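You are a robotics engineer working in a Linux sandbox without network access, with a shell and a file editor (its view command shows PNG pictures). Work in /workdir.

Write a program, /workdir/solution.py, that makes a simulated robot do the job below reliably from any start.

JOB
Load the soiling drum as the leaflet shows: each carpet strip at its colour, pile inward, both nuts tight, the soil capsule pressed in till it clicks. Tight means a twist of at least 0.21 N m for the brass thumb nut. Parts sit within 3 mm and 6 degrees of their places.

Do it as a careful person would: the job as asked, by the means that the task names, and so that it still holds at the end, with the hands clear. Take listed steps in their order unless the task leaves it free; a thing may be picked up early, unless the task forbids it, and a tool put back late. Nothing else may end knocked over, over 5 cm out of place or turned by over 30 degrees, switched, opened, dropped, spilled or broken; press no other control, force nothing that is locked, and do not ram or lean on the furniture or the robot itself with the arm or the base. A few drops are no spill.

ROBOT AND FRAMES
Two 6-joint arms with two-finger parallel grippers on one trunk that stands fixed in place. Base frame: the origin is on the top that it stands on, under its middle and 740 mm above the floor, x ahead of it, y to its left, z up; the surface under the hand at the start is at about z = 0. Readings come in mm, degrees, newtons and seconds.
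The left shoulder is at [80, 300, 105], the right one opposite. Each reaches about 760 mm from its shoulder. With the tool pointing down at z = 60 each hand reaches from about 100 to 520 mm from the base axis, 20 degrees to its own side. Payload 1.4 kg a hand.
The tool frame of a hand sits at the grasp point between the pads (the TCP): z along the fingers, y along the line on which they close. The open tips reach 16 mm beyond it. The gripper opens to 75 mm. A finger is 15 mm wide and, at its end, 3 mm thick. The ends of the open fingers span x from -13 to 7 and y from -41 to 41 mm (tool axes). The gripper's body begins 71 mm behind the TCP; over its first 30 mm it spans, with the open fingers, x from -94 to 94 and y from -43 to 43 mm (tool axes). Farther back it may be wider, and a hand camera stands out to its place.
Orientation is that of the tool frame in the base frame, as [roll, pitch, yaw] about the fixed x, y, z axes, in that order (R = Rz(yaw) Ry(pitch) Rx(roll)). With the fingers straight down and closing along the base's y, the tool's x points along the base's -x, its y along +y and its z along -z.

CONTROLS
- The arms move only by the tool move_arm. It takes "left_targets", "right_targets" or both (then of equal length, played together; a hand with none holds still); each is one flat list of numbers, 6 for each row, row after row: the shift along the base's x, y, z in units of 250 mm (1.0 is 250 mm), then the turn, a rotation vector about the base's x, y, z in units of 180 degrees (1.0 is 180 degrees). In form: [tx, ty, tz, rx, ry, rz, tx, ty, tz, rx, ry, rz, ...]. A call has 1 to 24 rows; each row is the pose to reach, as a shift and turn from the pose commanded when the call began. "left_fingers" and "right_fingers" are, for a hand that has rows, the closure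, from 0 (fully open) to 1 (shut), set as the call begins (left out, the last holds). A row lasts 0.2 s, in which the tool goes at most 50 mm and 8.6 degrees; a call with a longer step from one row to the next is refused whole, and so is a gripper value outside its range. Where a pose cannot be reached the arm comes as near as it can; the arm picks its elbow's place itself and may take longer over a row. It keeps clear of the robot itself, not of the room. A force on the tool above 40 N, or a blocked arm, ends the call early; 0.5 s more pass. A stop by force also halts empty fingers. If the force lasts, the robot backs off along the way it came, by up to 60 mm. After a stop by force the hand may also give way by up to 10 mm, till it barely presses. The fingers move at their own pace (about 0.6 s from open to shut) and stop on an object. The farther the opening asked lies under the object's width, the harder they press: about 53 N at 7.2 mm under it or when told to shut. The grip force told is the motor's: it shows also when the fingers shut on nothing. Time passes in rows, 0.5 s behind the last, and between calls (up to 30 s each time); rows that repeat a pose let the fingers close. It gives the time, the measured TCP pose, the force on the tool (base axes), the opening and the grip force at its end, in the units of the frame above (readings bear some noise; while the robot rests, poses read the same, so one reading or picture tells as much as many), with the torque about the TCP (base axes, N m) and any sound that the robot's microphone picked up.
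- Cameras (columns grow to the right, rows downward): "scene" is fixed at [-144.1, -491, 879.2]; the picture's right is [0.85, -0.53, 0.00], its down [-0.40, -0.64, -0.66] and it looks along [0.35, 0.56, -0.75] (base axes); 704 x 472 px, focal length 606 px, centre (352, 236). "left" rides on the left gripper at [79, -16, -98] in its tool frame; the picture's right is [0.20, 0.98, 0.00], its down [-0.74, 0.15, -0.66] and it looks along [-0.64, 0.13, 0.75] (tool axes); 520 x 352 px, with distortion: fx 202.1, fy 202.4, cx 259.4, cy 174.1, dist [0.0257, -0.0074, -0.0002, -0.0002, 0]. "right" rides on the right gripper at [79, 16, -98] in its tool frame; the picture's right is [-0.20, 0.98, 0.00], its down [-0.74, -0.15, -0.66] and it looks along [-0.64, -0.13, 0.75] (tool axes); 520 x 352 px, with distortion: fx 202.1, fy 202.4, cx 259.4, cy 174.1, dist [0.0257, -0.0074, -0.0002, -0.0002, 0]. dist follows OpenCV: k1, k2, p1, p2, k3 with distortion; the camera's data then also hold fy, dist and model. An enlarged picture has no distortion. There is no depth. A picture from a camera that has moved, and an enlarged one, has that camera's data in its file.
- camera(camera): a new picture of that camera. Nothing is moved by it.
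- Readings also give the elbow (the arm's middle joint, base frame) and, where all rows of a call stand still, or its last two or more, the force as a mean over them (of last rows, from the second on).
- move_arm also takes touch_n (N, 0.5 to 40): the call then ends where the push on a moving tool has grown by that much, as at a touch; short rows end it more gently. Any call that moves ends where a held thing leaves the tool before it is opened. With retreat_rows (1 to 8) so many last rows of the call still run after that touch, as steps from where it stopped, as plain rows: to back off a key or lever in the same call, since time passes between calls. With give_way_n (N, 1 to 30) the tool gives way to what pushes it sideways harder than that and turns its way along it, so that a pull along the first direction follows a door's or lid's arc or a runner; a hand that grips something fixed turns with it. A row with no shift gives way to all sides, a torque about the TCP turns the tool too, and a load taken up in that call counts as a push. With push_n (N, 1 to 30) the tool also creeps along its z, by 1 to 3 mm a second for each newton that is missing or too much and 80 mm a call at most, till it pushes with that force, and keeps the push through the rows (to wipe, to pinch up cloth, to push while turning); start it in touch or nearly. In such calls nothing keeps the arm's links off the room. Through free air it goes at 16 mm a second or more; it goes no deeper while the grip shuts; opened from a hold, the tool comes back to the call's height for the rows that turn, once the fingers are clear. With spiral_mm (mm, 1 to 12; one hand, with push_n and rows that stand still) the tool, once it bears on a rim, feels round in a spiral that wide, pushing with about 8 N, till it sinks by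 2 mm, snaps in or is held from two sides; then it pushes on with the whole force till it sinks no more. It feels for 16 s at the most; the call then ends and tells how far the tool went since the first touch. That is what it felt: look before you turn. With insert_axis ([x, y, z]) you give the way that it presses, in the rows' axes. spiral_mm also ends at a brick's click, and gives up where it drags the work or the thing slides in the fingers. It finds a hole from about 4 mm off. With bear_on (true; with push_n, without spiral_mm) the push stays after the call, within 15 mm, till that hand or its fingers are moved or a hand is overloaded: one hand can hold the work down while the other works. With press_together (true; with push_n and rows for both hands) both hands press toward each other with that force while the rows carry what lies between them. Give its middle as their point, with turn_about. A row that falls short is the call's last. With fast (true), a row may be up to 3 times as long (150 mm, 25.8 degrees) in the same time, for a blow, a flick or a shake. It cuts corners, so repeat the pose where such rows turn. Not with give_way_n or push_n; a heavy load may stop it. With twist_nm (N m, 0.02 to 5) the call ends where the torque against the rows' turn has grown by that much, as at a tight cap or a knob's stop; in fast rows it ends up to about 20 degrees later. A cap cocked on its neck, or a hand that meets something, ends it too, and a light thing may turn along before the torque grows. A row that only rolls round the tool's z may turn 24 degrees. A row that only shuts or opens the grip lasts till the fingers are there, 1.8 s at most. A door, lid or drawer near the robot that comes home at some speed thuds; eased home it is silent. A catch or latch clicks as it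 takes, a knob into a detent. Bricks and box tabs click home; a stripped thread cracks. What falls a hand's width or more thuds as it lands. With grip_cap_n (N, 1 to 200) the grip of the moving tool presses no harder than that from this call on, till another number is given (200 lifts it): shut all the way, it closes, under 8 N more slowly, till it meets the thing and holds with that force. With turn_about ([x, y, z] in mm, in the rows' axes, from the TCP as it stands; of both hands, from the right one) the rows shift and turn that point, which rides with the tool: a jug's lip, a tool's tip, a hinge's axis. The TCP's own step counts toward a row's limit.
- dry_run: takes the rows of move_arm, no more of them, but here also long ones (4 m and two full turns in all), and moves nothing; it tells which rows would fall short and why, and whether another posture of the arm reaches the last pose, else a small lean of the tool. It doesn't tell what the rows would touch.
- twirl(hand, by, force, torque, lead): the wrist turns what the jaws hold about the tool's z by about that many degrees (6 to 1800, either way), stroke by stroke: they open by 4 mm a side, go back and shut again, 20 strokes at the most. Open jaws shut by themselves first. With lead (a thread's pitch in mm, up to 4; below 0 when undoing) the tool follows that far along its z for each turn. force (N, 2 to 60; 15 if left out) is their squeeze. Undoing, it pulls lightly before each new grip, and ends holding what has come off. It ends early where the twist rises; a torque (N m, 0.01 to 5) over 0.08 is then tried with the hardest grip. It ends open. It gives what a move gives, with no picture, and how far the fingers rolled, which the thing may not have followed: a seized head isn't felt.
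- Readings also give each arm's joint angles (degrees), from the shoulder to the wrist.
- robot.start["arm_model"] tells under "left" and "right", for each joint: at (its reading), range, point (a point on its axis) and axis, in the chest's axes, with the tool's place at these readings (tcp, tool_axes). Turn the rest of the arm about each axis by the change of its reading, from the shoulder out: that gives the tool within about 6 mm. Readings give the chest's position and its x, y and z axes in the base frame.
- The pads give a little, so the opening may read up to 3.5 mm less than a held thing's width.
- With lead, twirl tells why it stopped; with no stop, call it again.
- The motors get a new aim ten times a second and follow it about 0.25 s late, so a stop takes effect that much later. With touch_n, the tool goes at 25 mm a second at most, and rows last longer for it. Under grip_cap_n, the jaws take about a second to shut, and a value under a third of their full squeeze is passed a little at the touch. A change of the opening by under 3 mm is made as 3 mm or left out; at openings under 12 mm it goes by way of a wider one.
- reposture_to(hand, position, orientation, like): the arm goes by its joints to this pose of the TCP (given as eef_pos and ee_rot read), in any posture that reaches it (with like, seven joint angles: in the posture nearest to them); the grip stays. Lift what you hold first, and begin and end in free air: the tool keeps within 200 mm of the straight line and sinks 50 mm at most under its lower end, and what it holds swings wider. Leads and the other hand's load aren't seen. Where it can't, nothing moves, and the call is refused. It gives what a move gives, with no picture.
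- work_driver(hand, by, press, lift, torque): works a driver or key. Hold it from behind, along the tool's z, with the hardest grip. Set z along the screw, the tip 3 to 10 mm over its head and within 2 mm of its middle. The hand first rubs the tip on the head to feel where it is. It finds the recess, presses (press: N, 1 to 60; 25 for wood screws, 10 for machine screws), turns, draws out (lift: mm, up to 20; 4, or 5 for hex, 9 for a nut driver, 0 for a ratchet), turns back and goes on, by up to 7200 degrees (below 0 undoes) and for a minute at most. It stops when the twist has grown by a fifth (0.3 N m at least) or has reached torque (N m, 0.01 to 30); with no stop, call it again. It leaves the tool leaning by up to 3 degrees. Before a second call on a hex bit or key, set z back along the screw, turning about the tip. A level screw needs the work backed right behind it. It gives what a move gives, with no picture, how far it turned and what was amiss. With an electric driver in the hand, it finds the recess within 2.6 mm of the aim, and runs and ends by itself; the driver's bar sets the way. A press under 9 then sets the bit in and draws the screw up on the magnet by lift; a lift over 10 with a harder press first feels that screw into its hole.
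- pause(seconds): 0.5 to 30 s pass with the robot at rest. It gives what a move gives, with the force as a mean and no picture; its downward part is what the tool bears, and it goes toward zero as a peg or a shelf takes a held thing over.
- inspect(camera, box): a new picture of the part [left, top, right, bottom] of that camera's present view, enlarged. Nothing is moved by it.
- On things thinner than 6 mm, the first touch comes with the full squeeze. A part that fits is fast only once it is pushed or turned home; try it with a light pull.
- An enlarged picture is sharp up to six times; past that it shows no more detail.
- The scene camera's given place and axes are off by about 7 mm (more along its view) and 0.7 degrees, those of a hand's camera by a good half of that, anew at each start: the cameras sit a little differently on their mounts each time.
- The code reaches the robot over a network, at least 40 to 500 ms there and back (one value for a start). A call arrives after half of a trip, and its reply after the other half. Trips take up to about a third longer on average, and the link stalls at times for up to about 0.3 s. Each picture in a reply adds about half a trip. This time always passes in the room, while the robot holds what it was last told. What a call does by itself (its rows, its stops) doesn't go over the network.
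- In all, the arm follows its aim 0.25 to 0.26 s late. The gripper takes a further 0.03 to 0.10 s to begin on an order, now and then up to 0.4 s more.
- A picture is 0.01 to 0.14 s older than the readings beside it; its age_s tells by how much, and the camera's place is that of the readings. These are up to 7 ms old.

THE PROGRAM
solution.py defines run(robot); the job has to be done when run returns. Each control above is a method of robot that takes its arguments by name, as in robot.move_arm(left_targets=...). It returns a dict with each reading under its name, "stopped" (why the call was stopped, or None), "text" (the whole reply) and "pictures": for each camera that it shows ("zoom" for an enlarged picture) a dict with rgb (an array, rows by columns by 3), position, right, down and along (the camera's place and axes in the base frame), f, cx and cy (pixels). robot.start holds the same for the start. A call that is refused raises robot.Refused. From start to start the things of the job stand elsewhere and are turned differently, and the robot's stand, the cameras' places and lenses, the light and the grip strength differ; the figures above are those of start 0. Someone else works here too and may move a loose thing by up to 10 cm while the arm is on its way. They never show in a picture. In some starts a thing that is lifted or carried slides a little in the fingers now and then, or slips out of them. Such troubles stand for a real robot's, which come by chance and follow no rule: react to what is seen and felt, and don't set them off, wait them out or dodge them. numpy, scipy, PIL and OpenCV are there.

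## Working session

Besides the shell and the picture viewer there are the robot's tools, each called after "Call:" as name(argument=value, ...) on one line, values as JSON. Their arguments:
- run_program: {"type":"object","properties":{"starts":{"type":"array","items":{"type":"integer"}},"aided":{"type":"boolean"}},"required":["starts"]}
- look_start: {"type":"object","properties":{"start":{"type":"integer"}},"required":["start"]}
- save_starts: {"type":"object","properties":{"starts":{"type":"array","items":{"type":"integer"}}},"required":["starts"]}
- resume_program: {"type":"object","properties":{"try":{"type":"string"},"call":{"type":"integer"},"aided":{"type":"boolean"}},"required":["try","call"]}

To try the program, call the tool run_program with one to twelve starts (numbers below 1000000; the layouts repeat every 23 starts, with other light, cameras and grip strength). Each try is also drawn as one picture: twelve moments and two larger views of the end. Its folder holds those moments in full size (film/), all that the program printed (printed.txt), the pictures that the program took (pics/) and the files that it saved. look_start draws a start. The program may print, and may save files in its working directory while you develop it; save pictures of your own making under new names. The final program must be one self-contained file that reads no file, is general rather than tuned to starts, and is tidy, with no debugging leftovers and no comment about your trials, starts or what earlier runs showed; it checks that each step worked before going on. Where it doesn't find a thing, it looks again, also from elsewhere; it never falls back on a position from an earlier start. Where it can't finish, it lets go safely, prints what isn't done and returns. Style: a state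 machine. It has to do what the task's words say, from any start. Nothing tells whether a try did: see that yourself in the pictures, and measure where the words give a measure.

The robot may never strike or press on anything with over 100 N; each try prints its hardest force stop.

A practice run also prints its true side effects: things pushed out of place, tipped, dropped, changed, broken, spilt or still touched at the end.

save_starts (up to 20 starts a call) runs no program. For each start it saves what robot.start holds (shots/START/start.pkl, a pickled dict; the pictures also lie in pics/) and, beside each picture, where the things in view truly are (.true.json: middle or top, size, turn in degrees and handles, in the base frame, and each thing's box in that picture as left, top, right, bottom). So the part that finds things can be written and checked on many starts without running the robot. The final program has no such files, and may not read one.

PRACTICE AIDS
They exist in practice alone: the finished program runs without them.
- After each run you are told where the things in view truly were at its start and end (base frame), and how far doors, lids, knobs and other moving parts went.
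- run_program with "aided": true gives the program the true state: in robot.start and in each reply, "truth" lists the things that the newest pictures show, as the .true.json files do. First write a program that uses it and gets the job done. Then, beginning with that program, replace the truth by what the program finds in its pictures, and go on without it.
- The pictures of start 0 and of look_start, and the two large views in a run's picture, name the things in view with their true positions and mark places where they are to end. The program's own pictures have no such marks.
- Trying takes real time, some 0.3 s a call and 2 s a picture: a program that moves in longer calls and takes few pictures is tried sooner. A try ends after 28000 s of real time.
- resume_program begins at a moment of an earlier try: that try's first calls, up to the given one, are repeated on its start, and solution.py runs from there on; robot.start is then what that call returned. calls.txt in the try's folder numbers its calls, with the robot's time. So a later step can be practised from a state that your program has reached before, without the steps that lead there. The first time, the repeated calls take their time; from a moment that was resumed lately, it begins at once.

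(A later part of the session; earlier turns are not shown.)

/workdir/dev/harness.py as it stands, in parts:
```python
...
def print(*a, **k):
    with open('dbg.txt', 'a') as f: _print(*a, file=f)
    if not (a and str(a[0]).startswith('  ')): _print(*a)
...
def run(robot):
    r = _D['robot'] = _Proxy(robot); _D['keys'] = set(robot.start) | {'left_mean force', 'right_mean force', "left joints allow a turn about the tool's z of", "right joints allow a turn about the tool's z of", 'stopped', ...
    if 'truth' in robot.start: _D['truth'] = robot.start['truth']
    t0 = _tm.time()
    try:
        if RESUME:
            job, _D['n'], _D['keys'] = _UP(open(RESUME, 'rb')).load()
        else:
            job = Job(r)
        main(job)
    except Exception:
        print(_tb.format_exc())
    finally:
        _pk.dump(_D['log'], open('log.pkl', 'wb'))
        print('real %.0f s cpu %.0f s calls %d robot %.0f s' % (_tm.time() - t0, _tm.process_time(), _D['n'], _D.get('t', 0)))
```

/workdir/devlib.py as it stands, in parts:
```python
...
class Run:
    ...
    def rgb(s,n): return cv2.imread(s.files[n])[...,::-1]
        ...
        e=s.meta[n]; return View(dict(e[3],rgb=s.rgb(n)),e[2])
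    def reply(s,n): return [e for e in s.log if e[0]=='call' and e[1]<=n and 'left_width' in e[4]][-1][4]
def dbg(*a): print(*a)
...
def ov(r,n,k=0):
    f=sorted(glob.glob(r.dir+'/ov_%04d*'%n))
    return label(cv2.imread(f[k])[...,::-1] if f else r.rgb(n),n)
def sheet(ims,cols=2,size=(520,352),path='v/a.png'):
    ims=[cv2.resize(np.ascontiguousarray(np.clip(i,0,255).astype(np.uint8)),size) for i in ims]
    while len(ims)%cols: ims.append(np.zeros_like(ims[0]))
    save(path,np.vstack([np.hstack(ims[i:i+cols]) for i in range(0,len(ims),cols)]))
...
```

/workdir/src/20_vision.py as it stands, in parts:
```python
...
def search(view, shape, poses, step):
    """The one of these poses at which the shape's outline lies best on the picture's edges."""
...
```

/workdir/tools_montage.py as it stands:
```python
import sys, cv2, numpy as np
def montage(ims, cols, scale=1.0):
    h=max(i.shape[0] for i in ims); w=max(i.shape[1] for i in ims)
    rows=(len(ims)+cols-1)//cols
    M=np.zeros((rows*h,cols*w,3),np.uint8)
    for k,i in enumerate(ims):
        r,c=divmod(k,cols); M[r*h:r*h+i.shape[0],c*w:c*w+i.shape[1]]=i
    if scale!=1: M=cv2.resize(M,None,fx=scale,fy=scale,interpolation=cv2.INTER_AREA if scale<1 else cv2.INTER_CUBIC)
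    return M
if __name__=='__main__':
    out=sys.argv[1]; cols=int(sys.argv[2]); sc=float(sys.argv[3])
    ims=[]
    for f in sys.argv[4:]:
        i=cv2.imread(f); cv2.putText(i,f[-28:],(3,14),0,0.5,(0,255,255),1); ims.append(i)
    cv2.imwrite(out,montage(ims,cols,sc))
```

```bash
cd /workdir && grep -v '] stopped' runs/026_start100/dbg.txt | cut -c1-150 | tail -12; grep -h 'tighten\|RECHECK' -A0 runs/026_start10*/dbg.txt | cut -c1-110; echo;  grep -v '] stopped' runs/026_start104/dbg.txt | cut -c1-150 | awk '/place thumb nut 2/{f=1} f' | grep -v hold | head -50; rm -f v/a.png; python3 - <<'E'
from devlib import *
r=Run('026_start100'); r2=Run('026_start102')
n=[e[1] for e in r2.log if e[0]=='view'][-2]
sheet([ov(r,347),ov(r,571),ov(r,585),ov(r2,n)],2,(700,474))
E
```

```text
  [599 982s] [ -2.9    1.27 165.98] [-1.3  0.8 12. ] 8.75416533863391
  [600 983s] [ -2.9    1.14 165.42] [-0.1  0.6 11.7] 9.450938894985756
  [601 985s] [ -3.22   0.64 164.87] [-1.   0.5 14.9] 10.245212948580175
  [602 986s] [ -3.2    0.5  163.59] [-1.3  1.4 16.7] 10.64394400774893
  [603 988s] [ -3.09   0.53 162.84] [-1.2  0.5 19.2] 11.339656683403534
   [604] heard: snap
  [604 989s] [ -1.98   0.45 148.49] [-0.4 -0.1 14.4] 9.604119212774574
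  [608 994s] drum left [-0.14 -0.67 -0.06 -0.52  0.12 -0.4 ] 90 0.41 0.24
  [609 994s] drum left [ 0.09 -0.24 -0.1  -0.15  0.05  0.03] 107 0.48 0.29
  [610 994s] capsule [ -0.3    0.04 147.74   1.59   1.88  -0.  ] 0.91
  [610 994s] == stop 
real 1987 s cpu 34 s calls 611 robot 999 s
  [417 675s] tighten 0.3 23.597855695888143 [0.04, -0.22, 0.01] stopped in row 11 (left hand): the torque grew
--
  [421 682s] tighten 0.26 1.6996196017166483 [-0.02, -0.38, -0.02] stopped in row 3 (left hand): the torque gr
--
  [523 876s] tighten 0.3 23.69221203960018 [-0.19, -0.09, -0.1] stopped in row 10 (left hand): the torque grew
--
  [529 884s] tighten 0.26 1.299083239206709 [-0.14, -0.09, -0.12] stopped in row 3 (left hand): the torque gre
--
  [537 893s] RECHECK True
--
  [543 905s] tighten 0.3 1.0021387112638536 [-0.1, -0.07, -0.05] stopped in row 3 (left hand): the torque grew
--
  [547 911s] tighten 0.26 1.0967529106033567 [-0.01, -0.08, -0.06] stopped in row 3 (left hand): the torque gr
--
  [414 647s] tighten 0.3 19.483103193103233 [-0.14, -0.18, 0.0] stopped in row 8 (left hand): the torque grew 
--
  [419 654s] tighten 0.26 1.300418369671263 [0.09, -0.25, -0.08] stopped in row 3 (left hand): the torque grew
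--
  [521 842s] tighten 0.3 38.424659461303264 [-0.26, -0.12, -0.06] stopped in row 15 (left hand): the torque gr
--
  [526 849s] tighten 0.26 0.3958224831905284 [-0.26, -0.23, 0.25] stopped in row 3 (left hand): the torque gre
--
  [534 858s] RECHECK True
--
  [541 871s] tighten 0.3 18.86809423636356 [0.0, -0.18, -0.06] stopped in row 9 (left hand): the torque grew b
--
  [546 878s] tighten 0.26 2.3932106390037404 [0.04, 0.04, -0.1] stopped in row 3 (left hand): the torque grew 
--
  [418 760s] tighten 0.3 16.043404653795164 [-0.04, -0.06, -0.01] stopped in row 7 (left hand): the torque gre
--
  [423 768s] tighten 0.26 1.4097581987172703 [0.04, -0.05, -0.07] stopped in row 3 (left hand): the torque gre
--
  [536 984s] tighten 0.3 65.36939488626058 [-0.02, -0.12, 0.02] None
--
  [555 1028s] tighten 0.3 65.15649858557592 [0.22, -0.07, 0.04] None
--
  [572 1069s] tighten 0.3 64.68168660292565 [0.27, 0.01, 0.04] None
--
  [595 1111s] tighten 0.3 33.5748880750682 [-0.16, -0.04, -0.01] stopped in row 13 (left hand): the torque gre
--
  [601 1121s] tighten 0.26 2.7139362132905944 [-0.32, -0.2, 0.05] stopped in row 3 (left hand): the torque gre
--
  [609 1131s] RECHECK True
--
  [616 1146s] tighten 0.3 1.509235349854407 [-0.03, -0.1, -0.05] stopped in row 3 (left hand): the torque grew
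--
  [620 1153s] tighten 0.26 1.4960837220342853 [-0.16, -0.11, -0.03] stopped in row 3 (left hand): the torque g
--
  [412 726s] tighten 0.3 12.604421581242747 [-0.12, -0.21, 0.04] stopped in row 6 (left hand): the torque grew
--
  [416 733s] tighten 0.26 2.3961647623341378 [-0.1, -0.23, -0.01] stopped in row 3 (left hand): the torque gre

  [440 796s] == place thumb nut 2
  [443 802s] drum left [-0.71 -0.06  0.86 -0.16  0.64 -0.25] 116 0.58 0.19
  [444 802s] held [ 0.11 -0.64  0.82  0.61  0.65  0.  ] 0.74 0.5033119662110651 26.8
  [448 808s] aim [-0.14  0.18  0.32 -0.01  0.1  -0.  ]
  [450 810s] held [-0.15  0.15  0.25 -0.18  0.09  0.  ] 0.72 0.5266944686929285 26.8
  [450 810s] now [ -0.33  -0.55 111.34   0.04   0.33  51.14]
  [452 814s] == check thumb nut 2
  [456 819s] drum left [-0.38  0.02 -0.61  0.22  0.33 -0.  ] 89 0.52 0.21
  [457 819s] nut [ -0.65  -0.21 108.29  -0.43  -0.59   0.  ] 0.76
  [457 819s] == secure thumb nut 2
  [466 838s] stroke 219.4862096928714 [ -1.71  -0.98 124.05] [0.04, 0.07, 0.0]
  [472 854s] stroke 219.37709753900288 [ -0.32  -0.79 124.9 ] [-0.1, 0.03, 0.01]
   [477] left hand out of reach, approached as far as the arm can: row 5 (row 5: joint 4 at its end (1 is at the shoulder); short by 2.0 mm and 20.0 d
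  [477 865s] stroke 79.83472473753375 [  1.38  -0.27 126.8 ] [0.1, -0.06, 0.05]
   [483] left hand out of reach, approached as far as the arm can: row 5 (row 5: joint 4 at its end (1 is at the shoulder); short by 2.0 mm and 12.0 d
  [483 876s] stroke 87.53141355296549 [  0.59  -0.13 124.16] [0.03, -0.11, 0.01]
   [489] left hand out of reach, approached as far as the arm can: row 5 (row 5: joint 4 at its end (1 is at the shoulder); short by 2.0 mm and 8.0 de
  [489 888s] stroke 91.61702709228112 [  0.35  -0.76 125.39] [0.05, -0.04, 0.06]
   [495] left hand out of reach, approached as far as the arm can: row 5 (row 5: joint 4 at its end (1 is at the shoulder); short by 2.0 mm and 16.0 d
  [495 900s] stroke 83.51845065873647 [  0.85  -0.49 127.38] [0.01, -0.04, 0.02]
   [501] left hand out of reach, approached as far as the arm can: row 4 (row 4: joint 4 at its end (1 is at the shoulder); short by 2.0 mm and 8.0 de
  [501 912s] stroke 71.2784839716648 [ -0.24  -0.12 125.33] [0.15, -0.07, 0.04]
   [507] left hand out of reach, approached as far as the arm can: row 4 (row 4: joint 4 at its end (1 is at the shoulder); short by 2.0 mm and 4.0 de
  [507 923s] stroke 75.34992358755358 [  0.31  -0.04 126.79] [0.01, 0.01, 0.03]
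   [512] left hand out of reach, approached as far as the arm can: row 5 (row 5: joint 4 at its end (1 is at the shoulder); short by 2.0 mm and 16.0 d
  [512 934s] stroke 83.12152963764845 [  0.82   0.36 126.48] [0.11, -0.16, 0.08]
   [518] left hand out of reach, approached as far as the arm can: row 5 (row 5: joint 4 at its end (1 is at the shoulder); short by 2.0 mm and 20.0 d
  [518 946s] stroke 79.3431787724021 [  0.44  -0.73 126.23] [0.08, -0.07, 0.03]
   [524] left hand out of reach, approached as far as the arm can: row 5 (row 5: joint 4 at its end (1 is at the shoulder); short by 2.0 mm and 16.0 d
  [524 957s] stroke 83.11559027173044 [  0.59  -0.15 127.19] [0.14, -0.05, 0.0]
   [530] left hand out of reach, approached as far as the arm can: row 5 (row 5: joint 4 at its end (1 is at the shoulder); short by 2.0 mm and 8.0 de
  [530 970s] stroke 91.21231466534653 [  0.85  -0.85 125.76] [0.12, -0.02, 0.02]
  [536 984s] tighten 0.3 65.36939488626058 [-0.02, -0.12, 0.02] None
  [542 997s] stroke 219.49195560637168 [ -1.19  -1.09 125.16] [0.06, 0.06, 0.02]
   [544] left hand out of reach, approached as far as the arm can: row 5 (row 5: joint 4 at its end (1 is at the shoulder); short by 3.0 mm and 22.0 d
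   [549] left hand out of reach, approached as far as the arm can: row 5 (row 5: joint 4 at its end (1 is at the shoulder); short by 2.0 mm and 20.0 d
  [549 1014s] stroke 79.02948619389292 [  1.22  -0.16 125.53] [0.1, -0.11, 0.02]
  [555 1028s] tighten 0.3 65.15649858557592 [0.22, -0.07, 0.04] None
   [560] left hand out of reach, approached as far as the arm can: row 6 (row 6: joint 4 at its end (1 is at the shoulder); short by 3.0 mm and 20.0 d
  [560 1039s] stroke 99.31368154517389 [  1.65  -1.1  125.94] [0.01, -0.14, -0.01]
  [566 1053s] stroke 219.57698538267766 [ -1.78  -1.32 125.15] [0.06, 0.06, 0.05]
  [572 1069s] tighten 0.3 64.68168660292565 [0.27, 0.01, 0.04] None
thumb nut 2, secure: it does not get tight
  [572 1069s] == recover thumb nut 2
  [575 1074s] == check thumb nut 2
  [579 1079s] drum left [ 0.23 -0.42 -0.08  0.05 -0.21 -0.19] 102 0.59 0.22
  [580 1079s] nut [ -0.55   0.   103.03  -0.29  -0.75  -0.  ] 0.67
  [580 1079s] == secure thumb nut 2
   [589] left hand out of reach, approached as far as the arm can: row 5 (row 5: joint 4 at its end (1 is at the shoulder); short by 2.0 mm and 4.0 de
  [589 1096s] stroke 94.22689140984033 [  3.27  -0.98 124.48] [0.1, -0.06, 0.02]
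```

View /workdir/v/a.png

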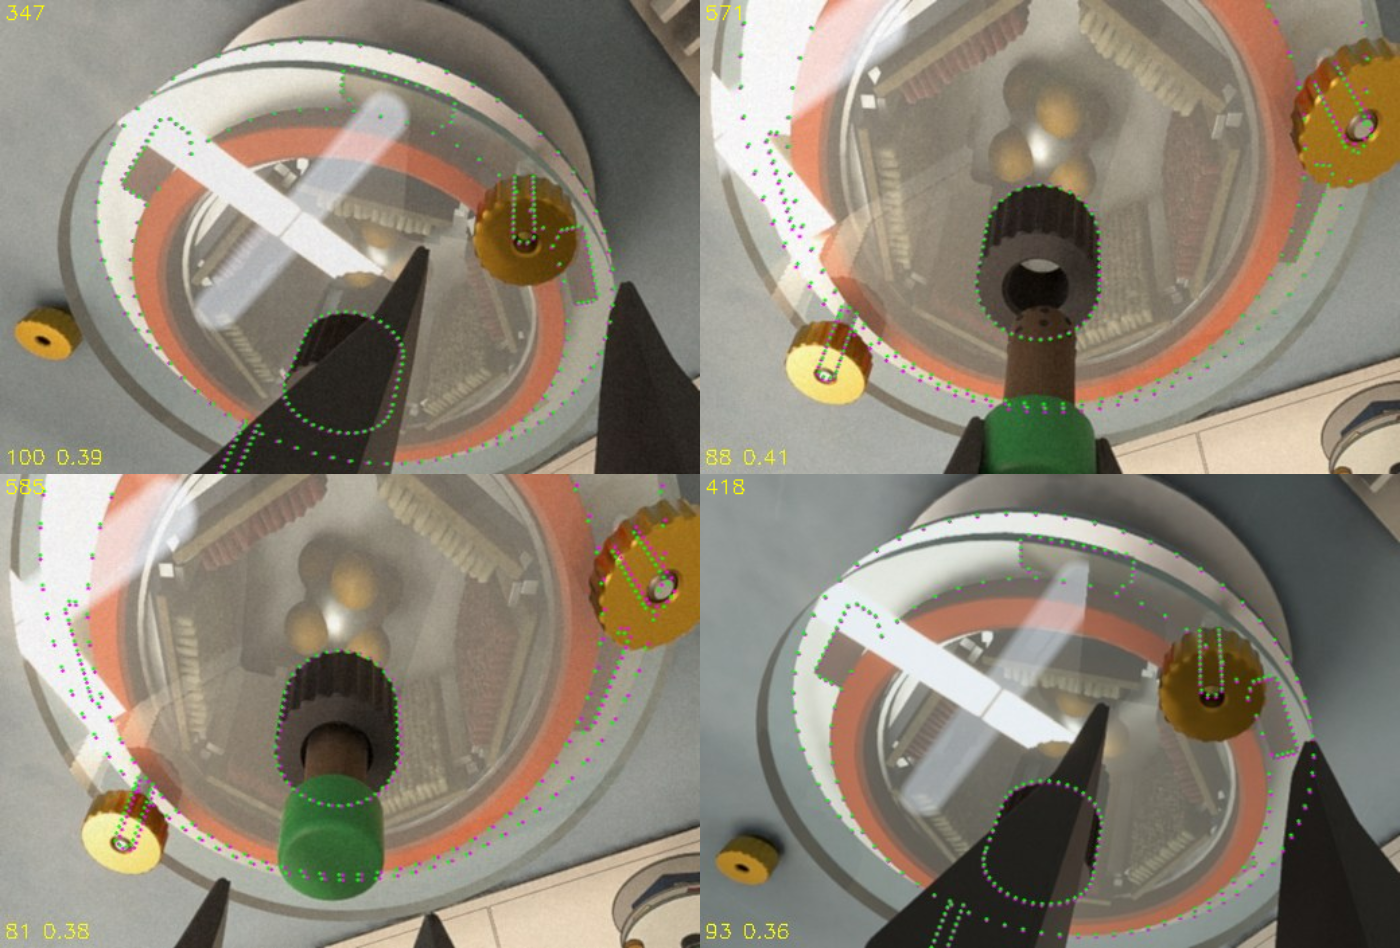

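```bash
cd /workdir && python3 - <<'E'
from devlib import *
import re
for s in (100,103,104,105):
    r=Run('026_start%d'%s)
    L=[l for l in open(r.dir+'/dbg.txt') if '] hold [' in l]
    out=[]
    for l in L[::3]:
        n=int(re.search(r'\[(\d+) ',l).group(1)); out.append((n,r.reply(n)['left_joint angles'][4],round(float(l.split()[-1]),1)))
    print(s,out)
r=Run('026_start104')
for e in r.log:
    if e[0]=='call' and 472<e[1]<484 and 'left_width' in e[4]: print(e[1],e[4]['left_joint angles'],e[4]['left_eef_pos'],e[4]['left_ee_rot'],e[4].get("left joints allow a turn about the tool's z of"))
print([e for e in r.log if e[0]=='call' and e[1]==477][0][4]['text'][:700])
E
grep -v '] stopped' runs/026_start105/dbg.txt | cut -c1-150 | awk '/find thumb nut 2/{f=1} f' | head -8; grep -v '] stopped' runs/026_start103/dbg.txt | cut -c1-150 | awk '/check soil/{f=1} f' | head -40;  grep -v '] stopped' runs/026_start102/dbg.txt | cut -c1-150 | awk '/find seal/{f=1} f' | head -14
```

```text
100 [(360, 76.5, 0.3), (377, 76.5, 0.2), (395, 76.1, 0.3), (410, 76.8, 0.6), (464, 79.4, 0.2), (482, 79.7, 0.2), (499, 79.6, 0.2), (515, 79.5, 0.5), (541, 77.3, 0.4)]
103 [(347, 78.6, 0.1), (367, 78.4, 0.2), (383, 78.1, 0.4), (401, 78.4, 0.2), (417, 78.4, 0.2), (473, 81.6, 0.1), (491, 81.7, 0.2), (508, 81.6, 0.1), (524, 81.7, 0.2)]
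104 [(360, 78.8, 0.1), (378, 79.0, 0.4), (395, 78.7, 0.0), (411, 78.9, 0.4), (463, 83.1, 0.2), (481, 83.2, 0.2), (499, 83.1, 0.3), (516, 83.0, 0.3), (534, 83.2, 0.0), (553, 83.3, 0.4), (570, 83.0, 0.1), (599, 83.1, 0.0)]
105 [(350, 76.9, 0.3), (370, 76.7, 0.3), (385, 76.5, 0.4), (399, 76.5, 0.3), (414, 76.7, 0.1)]
473 [53.7, 19.9, 0.0, 81.5, 82.2, 88.2, -103.5] [301.9, 34.9, 122.3] [-176.9, 2.6, 22.9] [10.0, -230.0]
474 [40.4, 21.0, 0.0, 80.7, 82.9, 89.1, 102.1] [302.1, 34.0, 121.1] [175.3, 0.1, -118.3] [80.0, -10.0]
475 [40.8, 20.5, 0.0, 80.3, 83.0, 89.5, 102.9] [302.2, 32.1, 125.1] [176.2, 0.3, -117.9] [80.0, -10.0]
476 [40.8, 20.4, 0.0, 80.3, 83.2, 89.5, 103.1] [301.9, 32.6, 125.7] [176.1, 0.4, -117.7] [80.0, -10.0]
477 [44.3, 32.7, 0.0, 62.2, 87.8, 88.8, 26.7] [302.2, 31.2, 128.6] [179.9, -3.0, 162.5] [150.0, -90.0]
478 [44.2, 32.7, 0.0, 62.2, 87.8, 88.8, 26.5] [302.4, 31.4, 128.5] [179.9, -3.0, 162.3] [150.0, -90.0]
479 [40.4, 19.8, 0.0, 81.9, 81.6, 88.3, 101.8] [300.4, 32.1, 123.4] [176.4, -1.0, -118.5] [230.0, -10.0]
480 [40.5, 20.4, 0.0, 80.1, 83.3, 89.3, 103.0] [302.9, 33.3, 126.7] [176.1, 0.1, -117.5] [70.0, -10.0]
481 [40.9, 20.6, 0.0, 80.1, 83.2, 89.6, 103.4] [302.0, 32.0, 125.3] [176.1, 0.5, -117.5] [70.0, -10.0]
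482 [40.8, 20.9, 0.0, 80.2, 83.3, 89.5, 103.3] [301.5, 32.4, 123.6] [175.6, 0.5, -117.5] [70.0, -10.0]
483 [45.0, 33.2, 0.0, 62.0, 87.7, 88.6, 20.0] [301.3, 31.5, 126.2] [-179.7, -3.2, 155.0] [140.0, -100.0]
t: 865.1
left_eef_pos: [302.2, 31.2, 128.6]
left_ee_rot: [179.9, -3.0, 162.5]
left_wrist_force: [0.6, -0.7, 2.3]
left_torque: [0.1, -0.06, 0.05]
left_width: 25.7
left_gripper_force: 15.1
left_joint angles: [44.3, 32.7, 0.0, 62.2, 87.8, 88.8, 26.7]
left_elbow: [176.0, 187.0, 327.1]
left hand out of reach, approached as far as the arm can: row 5 (row 5: joint 4 at its end (1 is at the shoulder); short by 2.0 mm and 20.0 degrees)
right_eef_pos: [220.3, -375.2, 195.0]
right_ee_rot: [180.0, 16.9, 157.8]
right_wrist_force: [0.0, 1.1, -0.5]
right_torque: [0.02, -0.01, -0.04]
right_width: 49.3
right_gripper_force: 0.1
right_joint angles: [-25.2, -23.7, 0.0, 106.3, 80.5, 89.1, -2.8]
right_elbow: [-18
  [419 737s] == find thumb nut 2
  [431 759s] fit thumb nut 2 [138.11  33.78   0.29   0.02  -0.01  -0.  ] [-3.95  0.79  0.29] 46 0.5
  [434 762s] fit thumb nut 2 [451.39 153.59   0.04   0.     0.01   0.  ] [-9.57 14.08  0.04] 13 0.14
  [441 771s] fit thumb nut 2 [405.58 197.34  -0.38   0.02   0.03   0.01] [ -7.51 -14.31  -0.38] 14 0.15
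thumb nut 2, find: it is not found
  [441 771s] == recover thumb nut 2
  [443 775s] == find thumb nut 2
  [455 794s] fit thumb nut 2 [138.8   33.54   0.1    0.05   0.     0.  ] [-3.21  0.24  0.1 ] 39 0.42
  [580 923s] == check soil capsule
  [583 925s] drum left [-0.52 -1.54 -0.76 -0.54 -0.   -0.43] 79 0.36 0.27
  [584 925s] drum left [-0.45 -1.32 -0.74 -0.24 -0.04 -0.43] 95 0.44 0.33
soil capsule, check: the drum is not seen clearly
  [584 925s] == recover soil capsule
  [586 929s] == check soil capsule
  [589 932s] drum left [-0.26 -0.84 -0.61 -0.35 -0.01 -0.24] 83 0.39 0.28
  [590 932s] drum left [-0.37 -0.45 -0.34 -0.03 -0.01 -0.16] 102 0.48 0.36
  [591 932s] capsule [ -0.19   0.14 172.5    0.16   2.01   0.  ] 0.5
soil capsule, check: it is not in its place
  [591 932s] == find soil capsule
  [601 944s] fit soil capsule [ 602.69 -142.9    63.86    0.     -0.      0.  ] [ 19.25 -13.88  -0.14] 2 0.04
soil capsule, find: it is not found
  [611 954s] == recover soil capsule
  [613 957s] == check soil capsule
  [616 960s] drum left [-1.55 -0.54 -1.43  0.13  0.88 -0.32] 78 0.37 0.28
  [617 960s] drum left [-2.2   0.19 -0.87  0.58  1.06 -0.12] 95 0.45 0.39
  [618 960s] capsule [ -0.16   0.04 172.36  -0.73   0.74   0.  ] 0.59
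  [618 960s] == secure soil capsule
  [624 972s] [ -0.44  -1.74 167.64] [-0.9  0.4  5.5] 9.358005264042662
  [625 974s] [ -0.52  -1.77 167.48] [ 0.6 -0.6 10.2] 9.748055230508164
  [626 975s] [ -0.46  -2.07 166.51] [ 1.   0.5 10.6] 10.540422071720071
  [627 976s] [ -0.34  -1.92 165.53] [-0.7  0.  13.3] 11.236138171856387
  [628 978s] [ -0.27  -2.34 164.63] [ 0.4  0.  15.9] 11.729892274305454
   [629] heard: snap
  [629 979s] [  0.36  -2.15 150.55] [0.1 0.5 7.1] 10.546558018792723
  [633 984s] drum left [ 0.67  0.34 -0.25 -0.28 -0.09  0.09] 96 0.42 0.24
  [634 984s] drum left [ 0.82  0.34 -0.32 -0.05 -0.12 -0.02] 112 0.5 0.3
  [635 984s] capsule [ -0.66  -0.41 148.58   1.68   3.57   0.  ] 0.78
  [635 984s] == stop 
real 2103 s cpu 38 s calls 636 robot 988 s
  [235 339s] == find seal ring
  [241 346s] fit seal ring [354.72 510.51  -0.42   0.59  -0.37   0.99] [-0.34 -0.29 -0.42] 115 0.96
  [241 346s] == pick seal ring
  [245 352s] fit seal ring [353.16 509.09   1.73   0.78  -0.03   1.06] [-1.58 -1.39  1.73] 104 0.87
  [247 353s] fit seal ring [352.78 510.11   1.54   0.49   0.04   6.02] [-0.37  1.02  1.54] 54 0.45
seal ring, pick: it is no longer where it was
  [247 353s] == recover seal ring
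  [249 356s] == find seal ring
  [254 361s] fit seal ring [355.53 510.25   0.34   0.8   -0.32   0.01] [-0.7  -0.84  0.34] 117 0.98
  [254 361s] == pick seal ring
  [258 367s] fit seal ring [353.6  509.27   1.42   0.83  -0.07   2.58] [-1.92 -0.98  1.42] 108 0.9
  [260 368s] fit seal ring [352.51 509.37   2.26   0.87  -0.     3.09] [-1.09  0.15  2.26] 98 0.82
  [266 376s] take seal ring 8.4 [-0.35  0.72 -0.25  0.17  0.18 -0.17]
  [267 377s] == place seal ring
```

```bash
cd /workdir && rm -f v/a.png; python3 - <<'E'
from devlib import *
r=Run('026_start105'); r2=Run('026_start102'); r3=Run('026_start103')
sheet([ov(r,431),ov(r2,247),ov(r3,591),r.rgb(430),r.rgb(421),r.rgb(423)],2,(620,420))
E
```

```text
Traceback (most recent call last):
  File "<stdin>", line 3, in <module>
  File "/workdir/devlib.py", line 23, in rgb
    def rgb(s,n): return cv2.imread(s.files[n])[...,::-1]
                                    ~~~~~~~^^^
KeyError: 421
```

View /workdir/v/a.png

```text
The path /workdir/v/a.png does not exist. Please provide a valid path.
```

```bash
cd /workdir && rm -f v/a.png; python3 - <<'E'
from devlib import *
r=Run('026_start105'); r2=Run('026_start102'); r3=Run('026_start103')
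ns=[n for n in sorted(r.files) if 419<n<431]; print(ns)
sheet([ov(r,431),ov(r2,247),ov(r3,591),r.rgb(ns[-1]),r.rgb(ns[0]),r.rgb(ns[2])],2,(620,420))
E
```

```text
[422, 424, 426, 428, 430]
```

View /workdir/v/a.png

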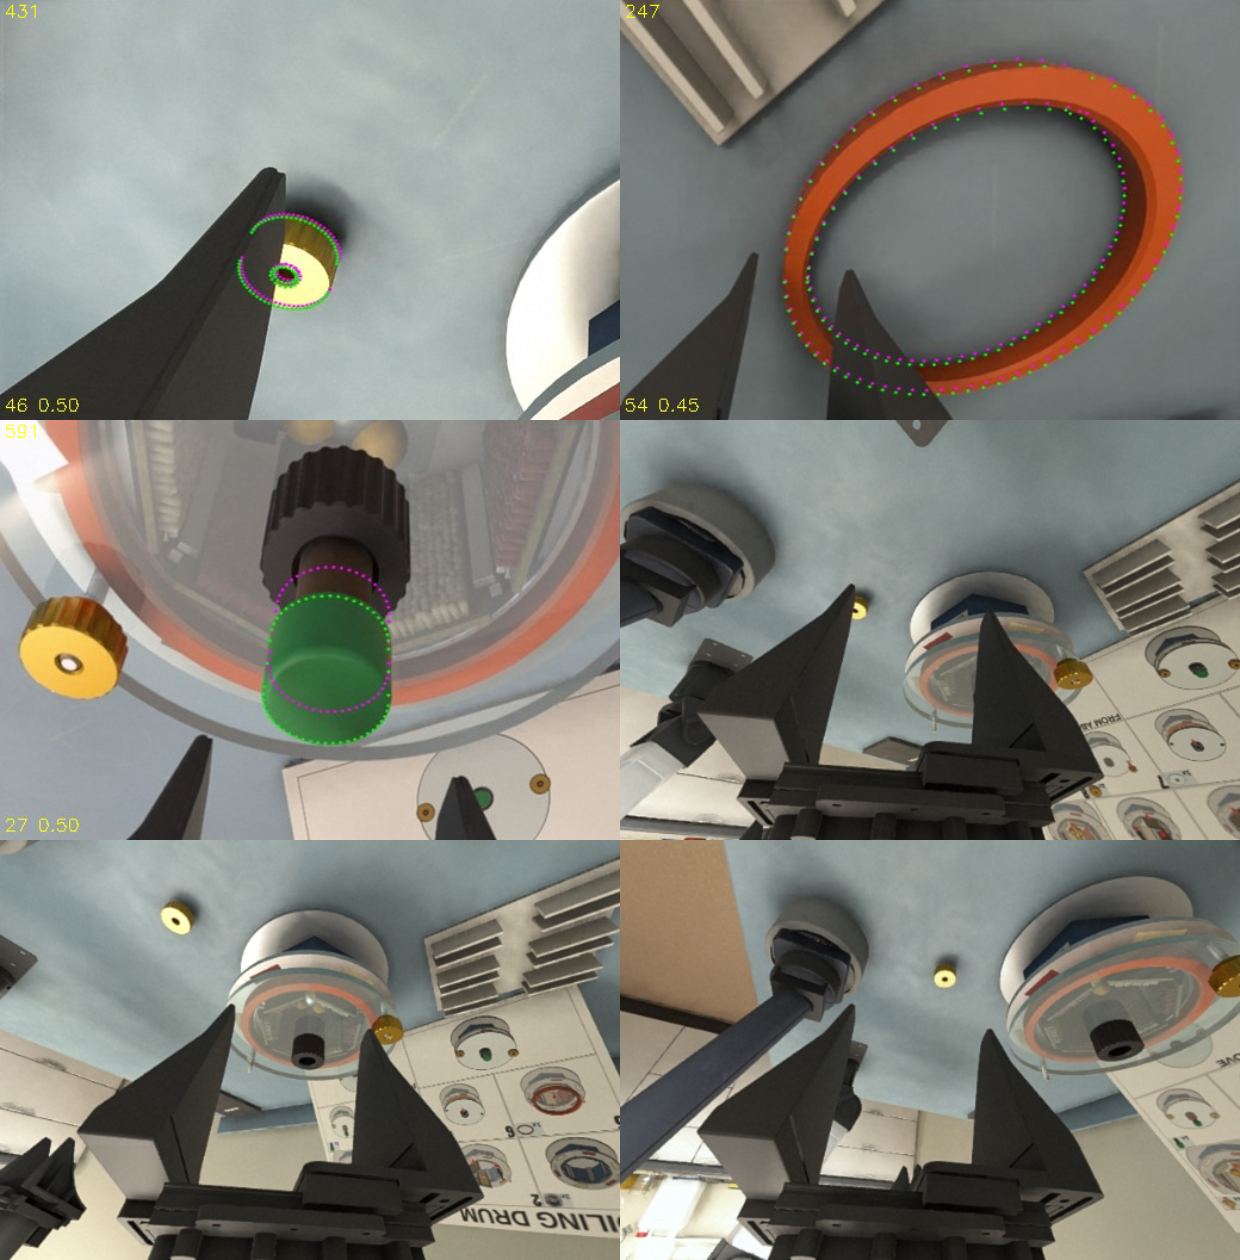

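```bash
cd /workdir && for s in 100 102 103 104 105; do echo $s; grep -v '] stopped' runs/026_start$s/dbg.txt | cut -c1-130 | awk '/find seal/{f=0} f; /pick tumbler/{f=1}' | grep -v 'fit tumb\|=='; done; for s in 102 103 104 105; do echo $s;  grep -v '] stopped' runs/026_start$s/dbg.txt | cut -c1-130 | awk '/secure lid/{f=0} f; /place lid/{f=1}' | grep 'holes\|lag\|check \[\|reach'; done
```

```text
100
  [218 340s] take tumbler 42.3 [ 0.32  1.08 -1.22  0.3  -0.02  0.09]
  [223 347s] drum left [-0.08 -0.66  0.22 -0.19 -0.03 -0.2 ] 133 0.83 0.31
  [224 347s] held [ 0.34 -1.07  1.32  0.3   0.57 -0.54] 0.73 0.45453399197944383 42.3
  [231 358s] lag [ 0.   0.1 -1. ] [ 0.51 -0.48 10.47  0.34  0.84 15.07]
  [236 365s] drum left [-0.1   0.6  -0.22  0.07  0.09  0.15] 145 0.9 0.27
  [237 365s] check [ 0.57 -1.34 -0.6  -0.19  0.04 14.04] 44 0.8
102
  [217 316s] take tumbler 42.1 [-0.17  0.46 -0.77 -0.1  -0.02 -0.04]
  [222 324s] drum left [-0.56  0.8  -0.33 -0.04  0.05  0.02] 136 0.84 0.29
  [223 324s] held [ 0.42  0.02  1.01  0.04 -0.43 -0.29] 0.75 0.40075193237257434 42.1
  [229 333s] lag [-3.1  0.7  1.4] [ -0.41  -0.04  11.73   0.68  -0.14 135.08]
  [234 339s] drum left [-0.31 -1.01  0.85 -0.07 -0.05 -0.16] 143 0.88 0.27
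  [235 339s] check [ 1.3  -1.06 -0.35 -0.09 -0.07 11.24] 38 0.69
103
  [217 326s] take tumbler 42.1 [ 0.21  0.39 -0.37  0.1  -0.15 -0.17]
  [222 335s] drum right [ 1.4  -0.72 -0.01  0.24  0.01 -0.03] 150 0.81 0.15
  [223 335s] held [-0.36 -0.56  0.96 -0.26  0.32 -0.67] 0.96 0.393103199922075 42.1
  [229 344s] lag [-0.4 -0.7 -1.8] [-0.02 -0.42 10.73 -0.5   0.46 14.87]
  [235 356s] drum left [0.34 0.9  0.25 0.05 0.03 0.11] 159 0.99 0.27
  [236 356s] check [ 2.18 -0.94 -0.46 -0.22  0.07 15.09] 33 0.6
104
  [223 393s] take tumbler 42.1 [-0.1   0.37 -0.66  0.17  0.17  0.22]
  [228 402s] drum right [ 0.48 -1.14 -0.32  0.06  0.05 -0.07] 151 0.84 0.16
  [229 402s] held [-0.09 -0.73  0.99 -1.13  0.65 -1.32] 0.93 0.3537877188753007 42.1
  [237 416s] lag [ 0.6 -0.6 -0.2] [  0.98  -0.23  11.93  -1.52  -1.16 134.82]
  [243 429s] drum left [-0.32 -0.07 -0.03 -0.11  0.16  0.03] 159 0.99 0.27
  [244 429s] check [ 1.25 -3.22 -0.89 -0.17  0.16 15.69] 50 0.93
105
  [215 367s] take tumbler 42.0 [ 0.16  0.04  2.11 -0.21 -0.1  -0.05]
  [221 378s] drum left [ 0.29 -0.52 -0.07 -0.13 -0.07 -0.01] 135 0.83 0.28
  [222 378s] held [-1.08  0.17 -2.13  0.19  0.81  0.21] 0.86 0.3677838620040503 42.0
  [229 390s] lag [ 0.2  0.2 -2.6] [ -0.42   0.26  10.63  -0.63   0.66 135.02]
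  [234 397s] drum left [-1.37  0.23  0.   -0.09  0.25  0.  ] 149 0.93 0.27
  [235 397s] check [ 0.8  -0.65 -0.85 -0.    0.06 14.11] 51 0.93
102
  [317 439s] holes [ 0.86 -1.89  5.44  1.77 -1.89  5.61]
  [320 443s] holes [-2.01  1.65  5.69  4.06  1.54  5.22]
  [323 446s] holes [ 2.68  0.3   3.39 -4.23  0.15  5.46]
  [326 449s] holes [-0.   -0.62  5.92  0.63 -0.62  5.71]
  [328 452s] lag [ 1.   1.  -2.7] [-0.19  0.39 -6.18  0.36  0.38 -7.43]
  [329 455s] lag 1.8972467074690087 [ 0.2  1.4 -2.5] [ -0.67  -0.12 -28.05  -0.2   -0.13 -28.15]
  [333 463s] check [-0.24 -0.01 -0.08  0.15 -0.12  0.  ] 0.7862595419847328
103
  [299 437s] holes [ 1.83 -0.08  5.95  2.2  -0.08  6.89]
  [302 441s] holes [ 1.22 -1.84  5.92  1.76 -1.85  5.39]
  [304 443s] holes [0.16 0.53 5.19 0.27 0.53 5.5 ]
  [306 446s] lag [-0.1  0.8 -2.3] [ 0.07  1.11 -7.97 -0.1   1.11 -8.69]
  [307 450s] lag 2.2348551027330075 [ 1.   1.5 -1. ] [ -0.66  -0.39 -28.1   -0.81  -0.39 -27.38]
  [311 457s] check [-1.21 -0.26 -0.15  0.09 -0.06  0.  ] 0.7428571428571429
104
  [312 535s] holes [-0.93 -0.3   4.16 -0.51 -0.3   4.05]
  [314 538s] lag [ 0.1  0.4 -3.2] [-1.2  -0.16 -4.85 -1.42 -0.16 -4.58]
  [315 542s] lag 2.2728440955124825 [-0.1  1.2 -1.9] [ -0.01   1.09 -27.95  -0.21   1.09 -27.47]
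  [319 551s] check [-1.31  0.26 -0.09  0.1  -0.06  0.  ] 0.7642857142857142
105
  [299 493s] holes [-0.99 -0.89  5.84  0.41 -0.9   6.06]
  [302 497s] holes [-0.13 -0.14  6.64 -0.11 -0.14  7.61]
  [304 500s] lag [ 0.4  1.6 -1.6] [-0.2  -0.12 -8.93  0.26 -0.12 -9.02]
  [305 504s] lag 2.2518761523503485 [ 0.5  1.2 -2.4] [ -0.28   0.1  -27.9   -0.42   0.1  -27.6 ]
  [309 512s] check [ 0.03 -0.25 -0.17  0.1  -0.12  0.  ] 0.7785714285714286
```

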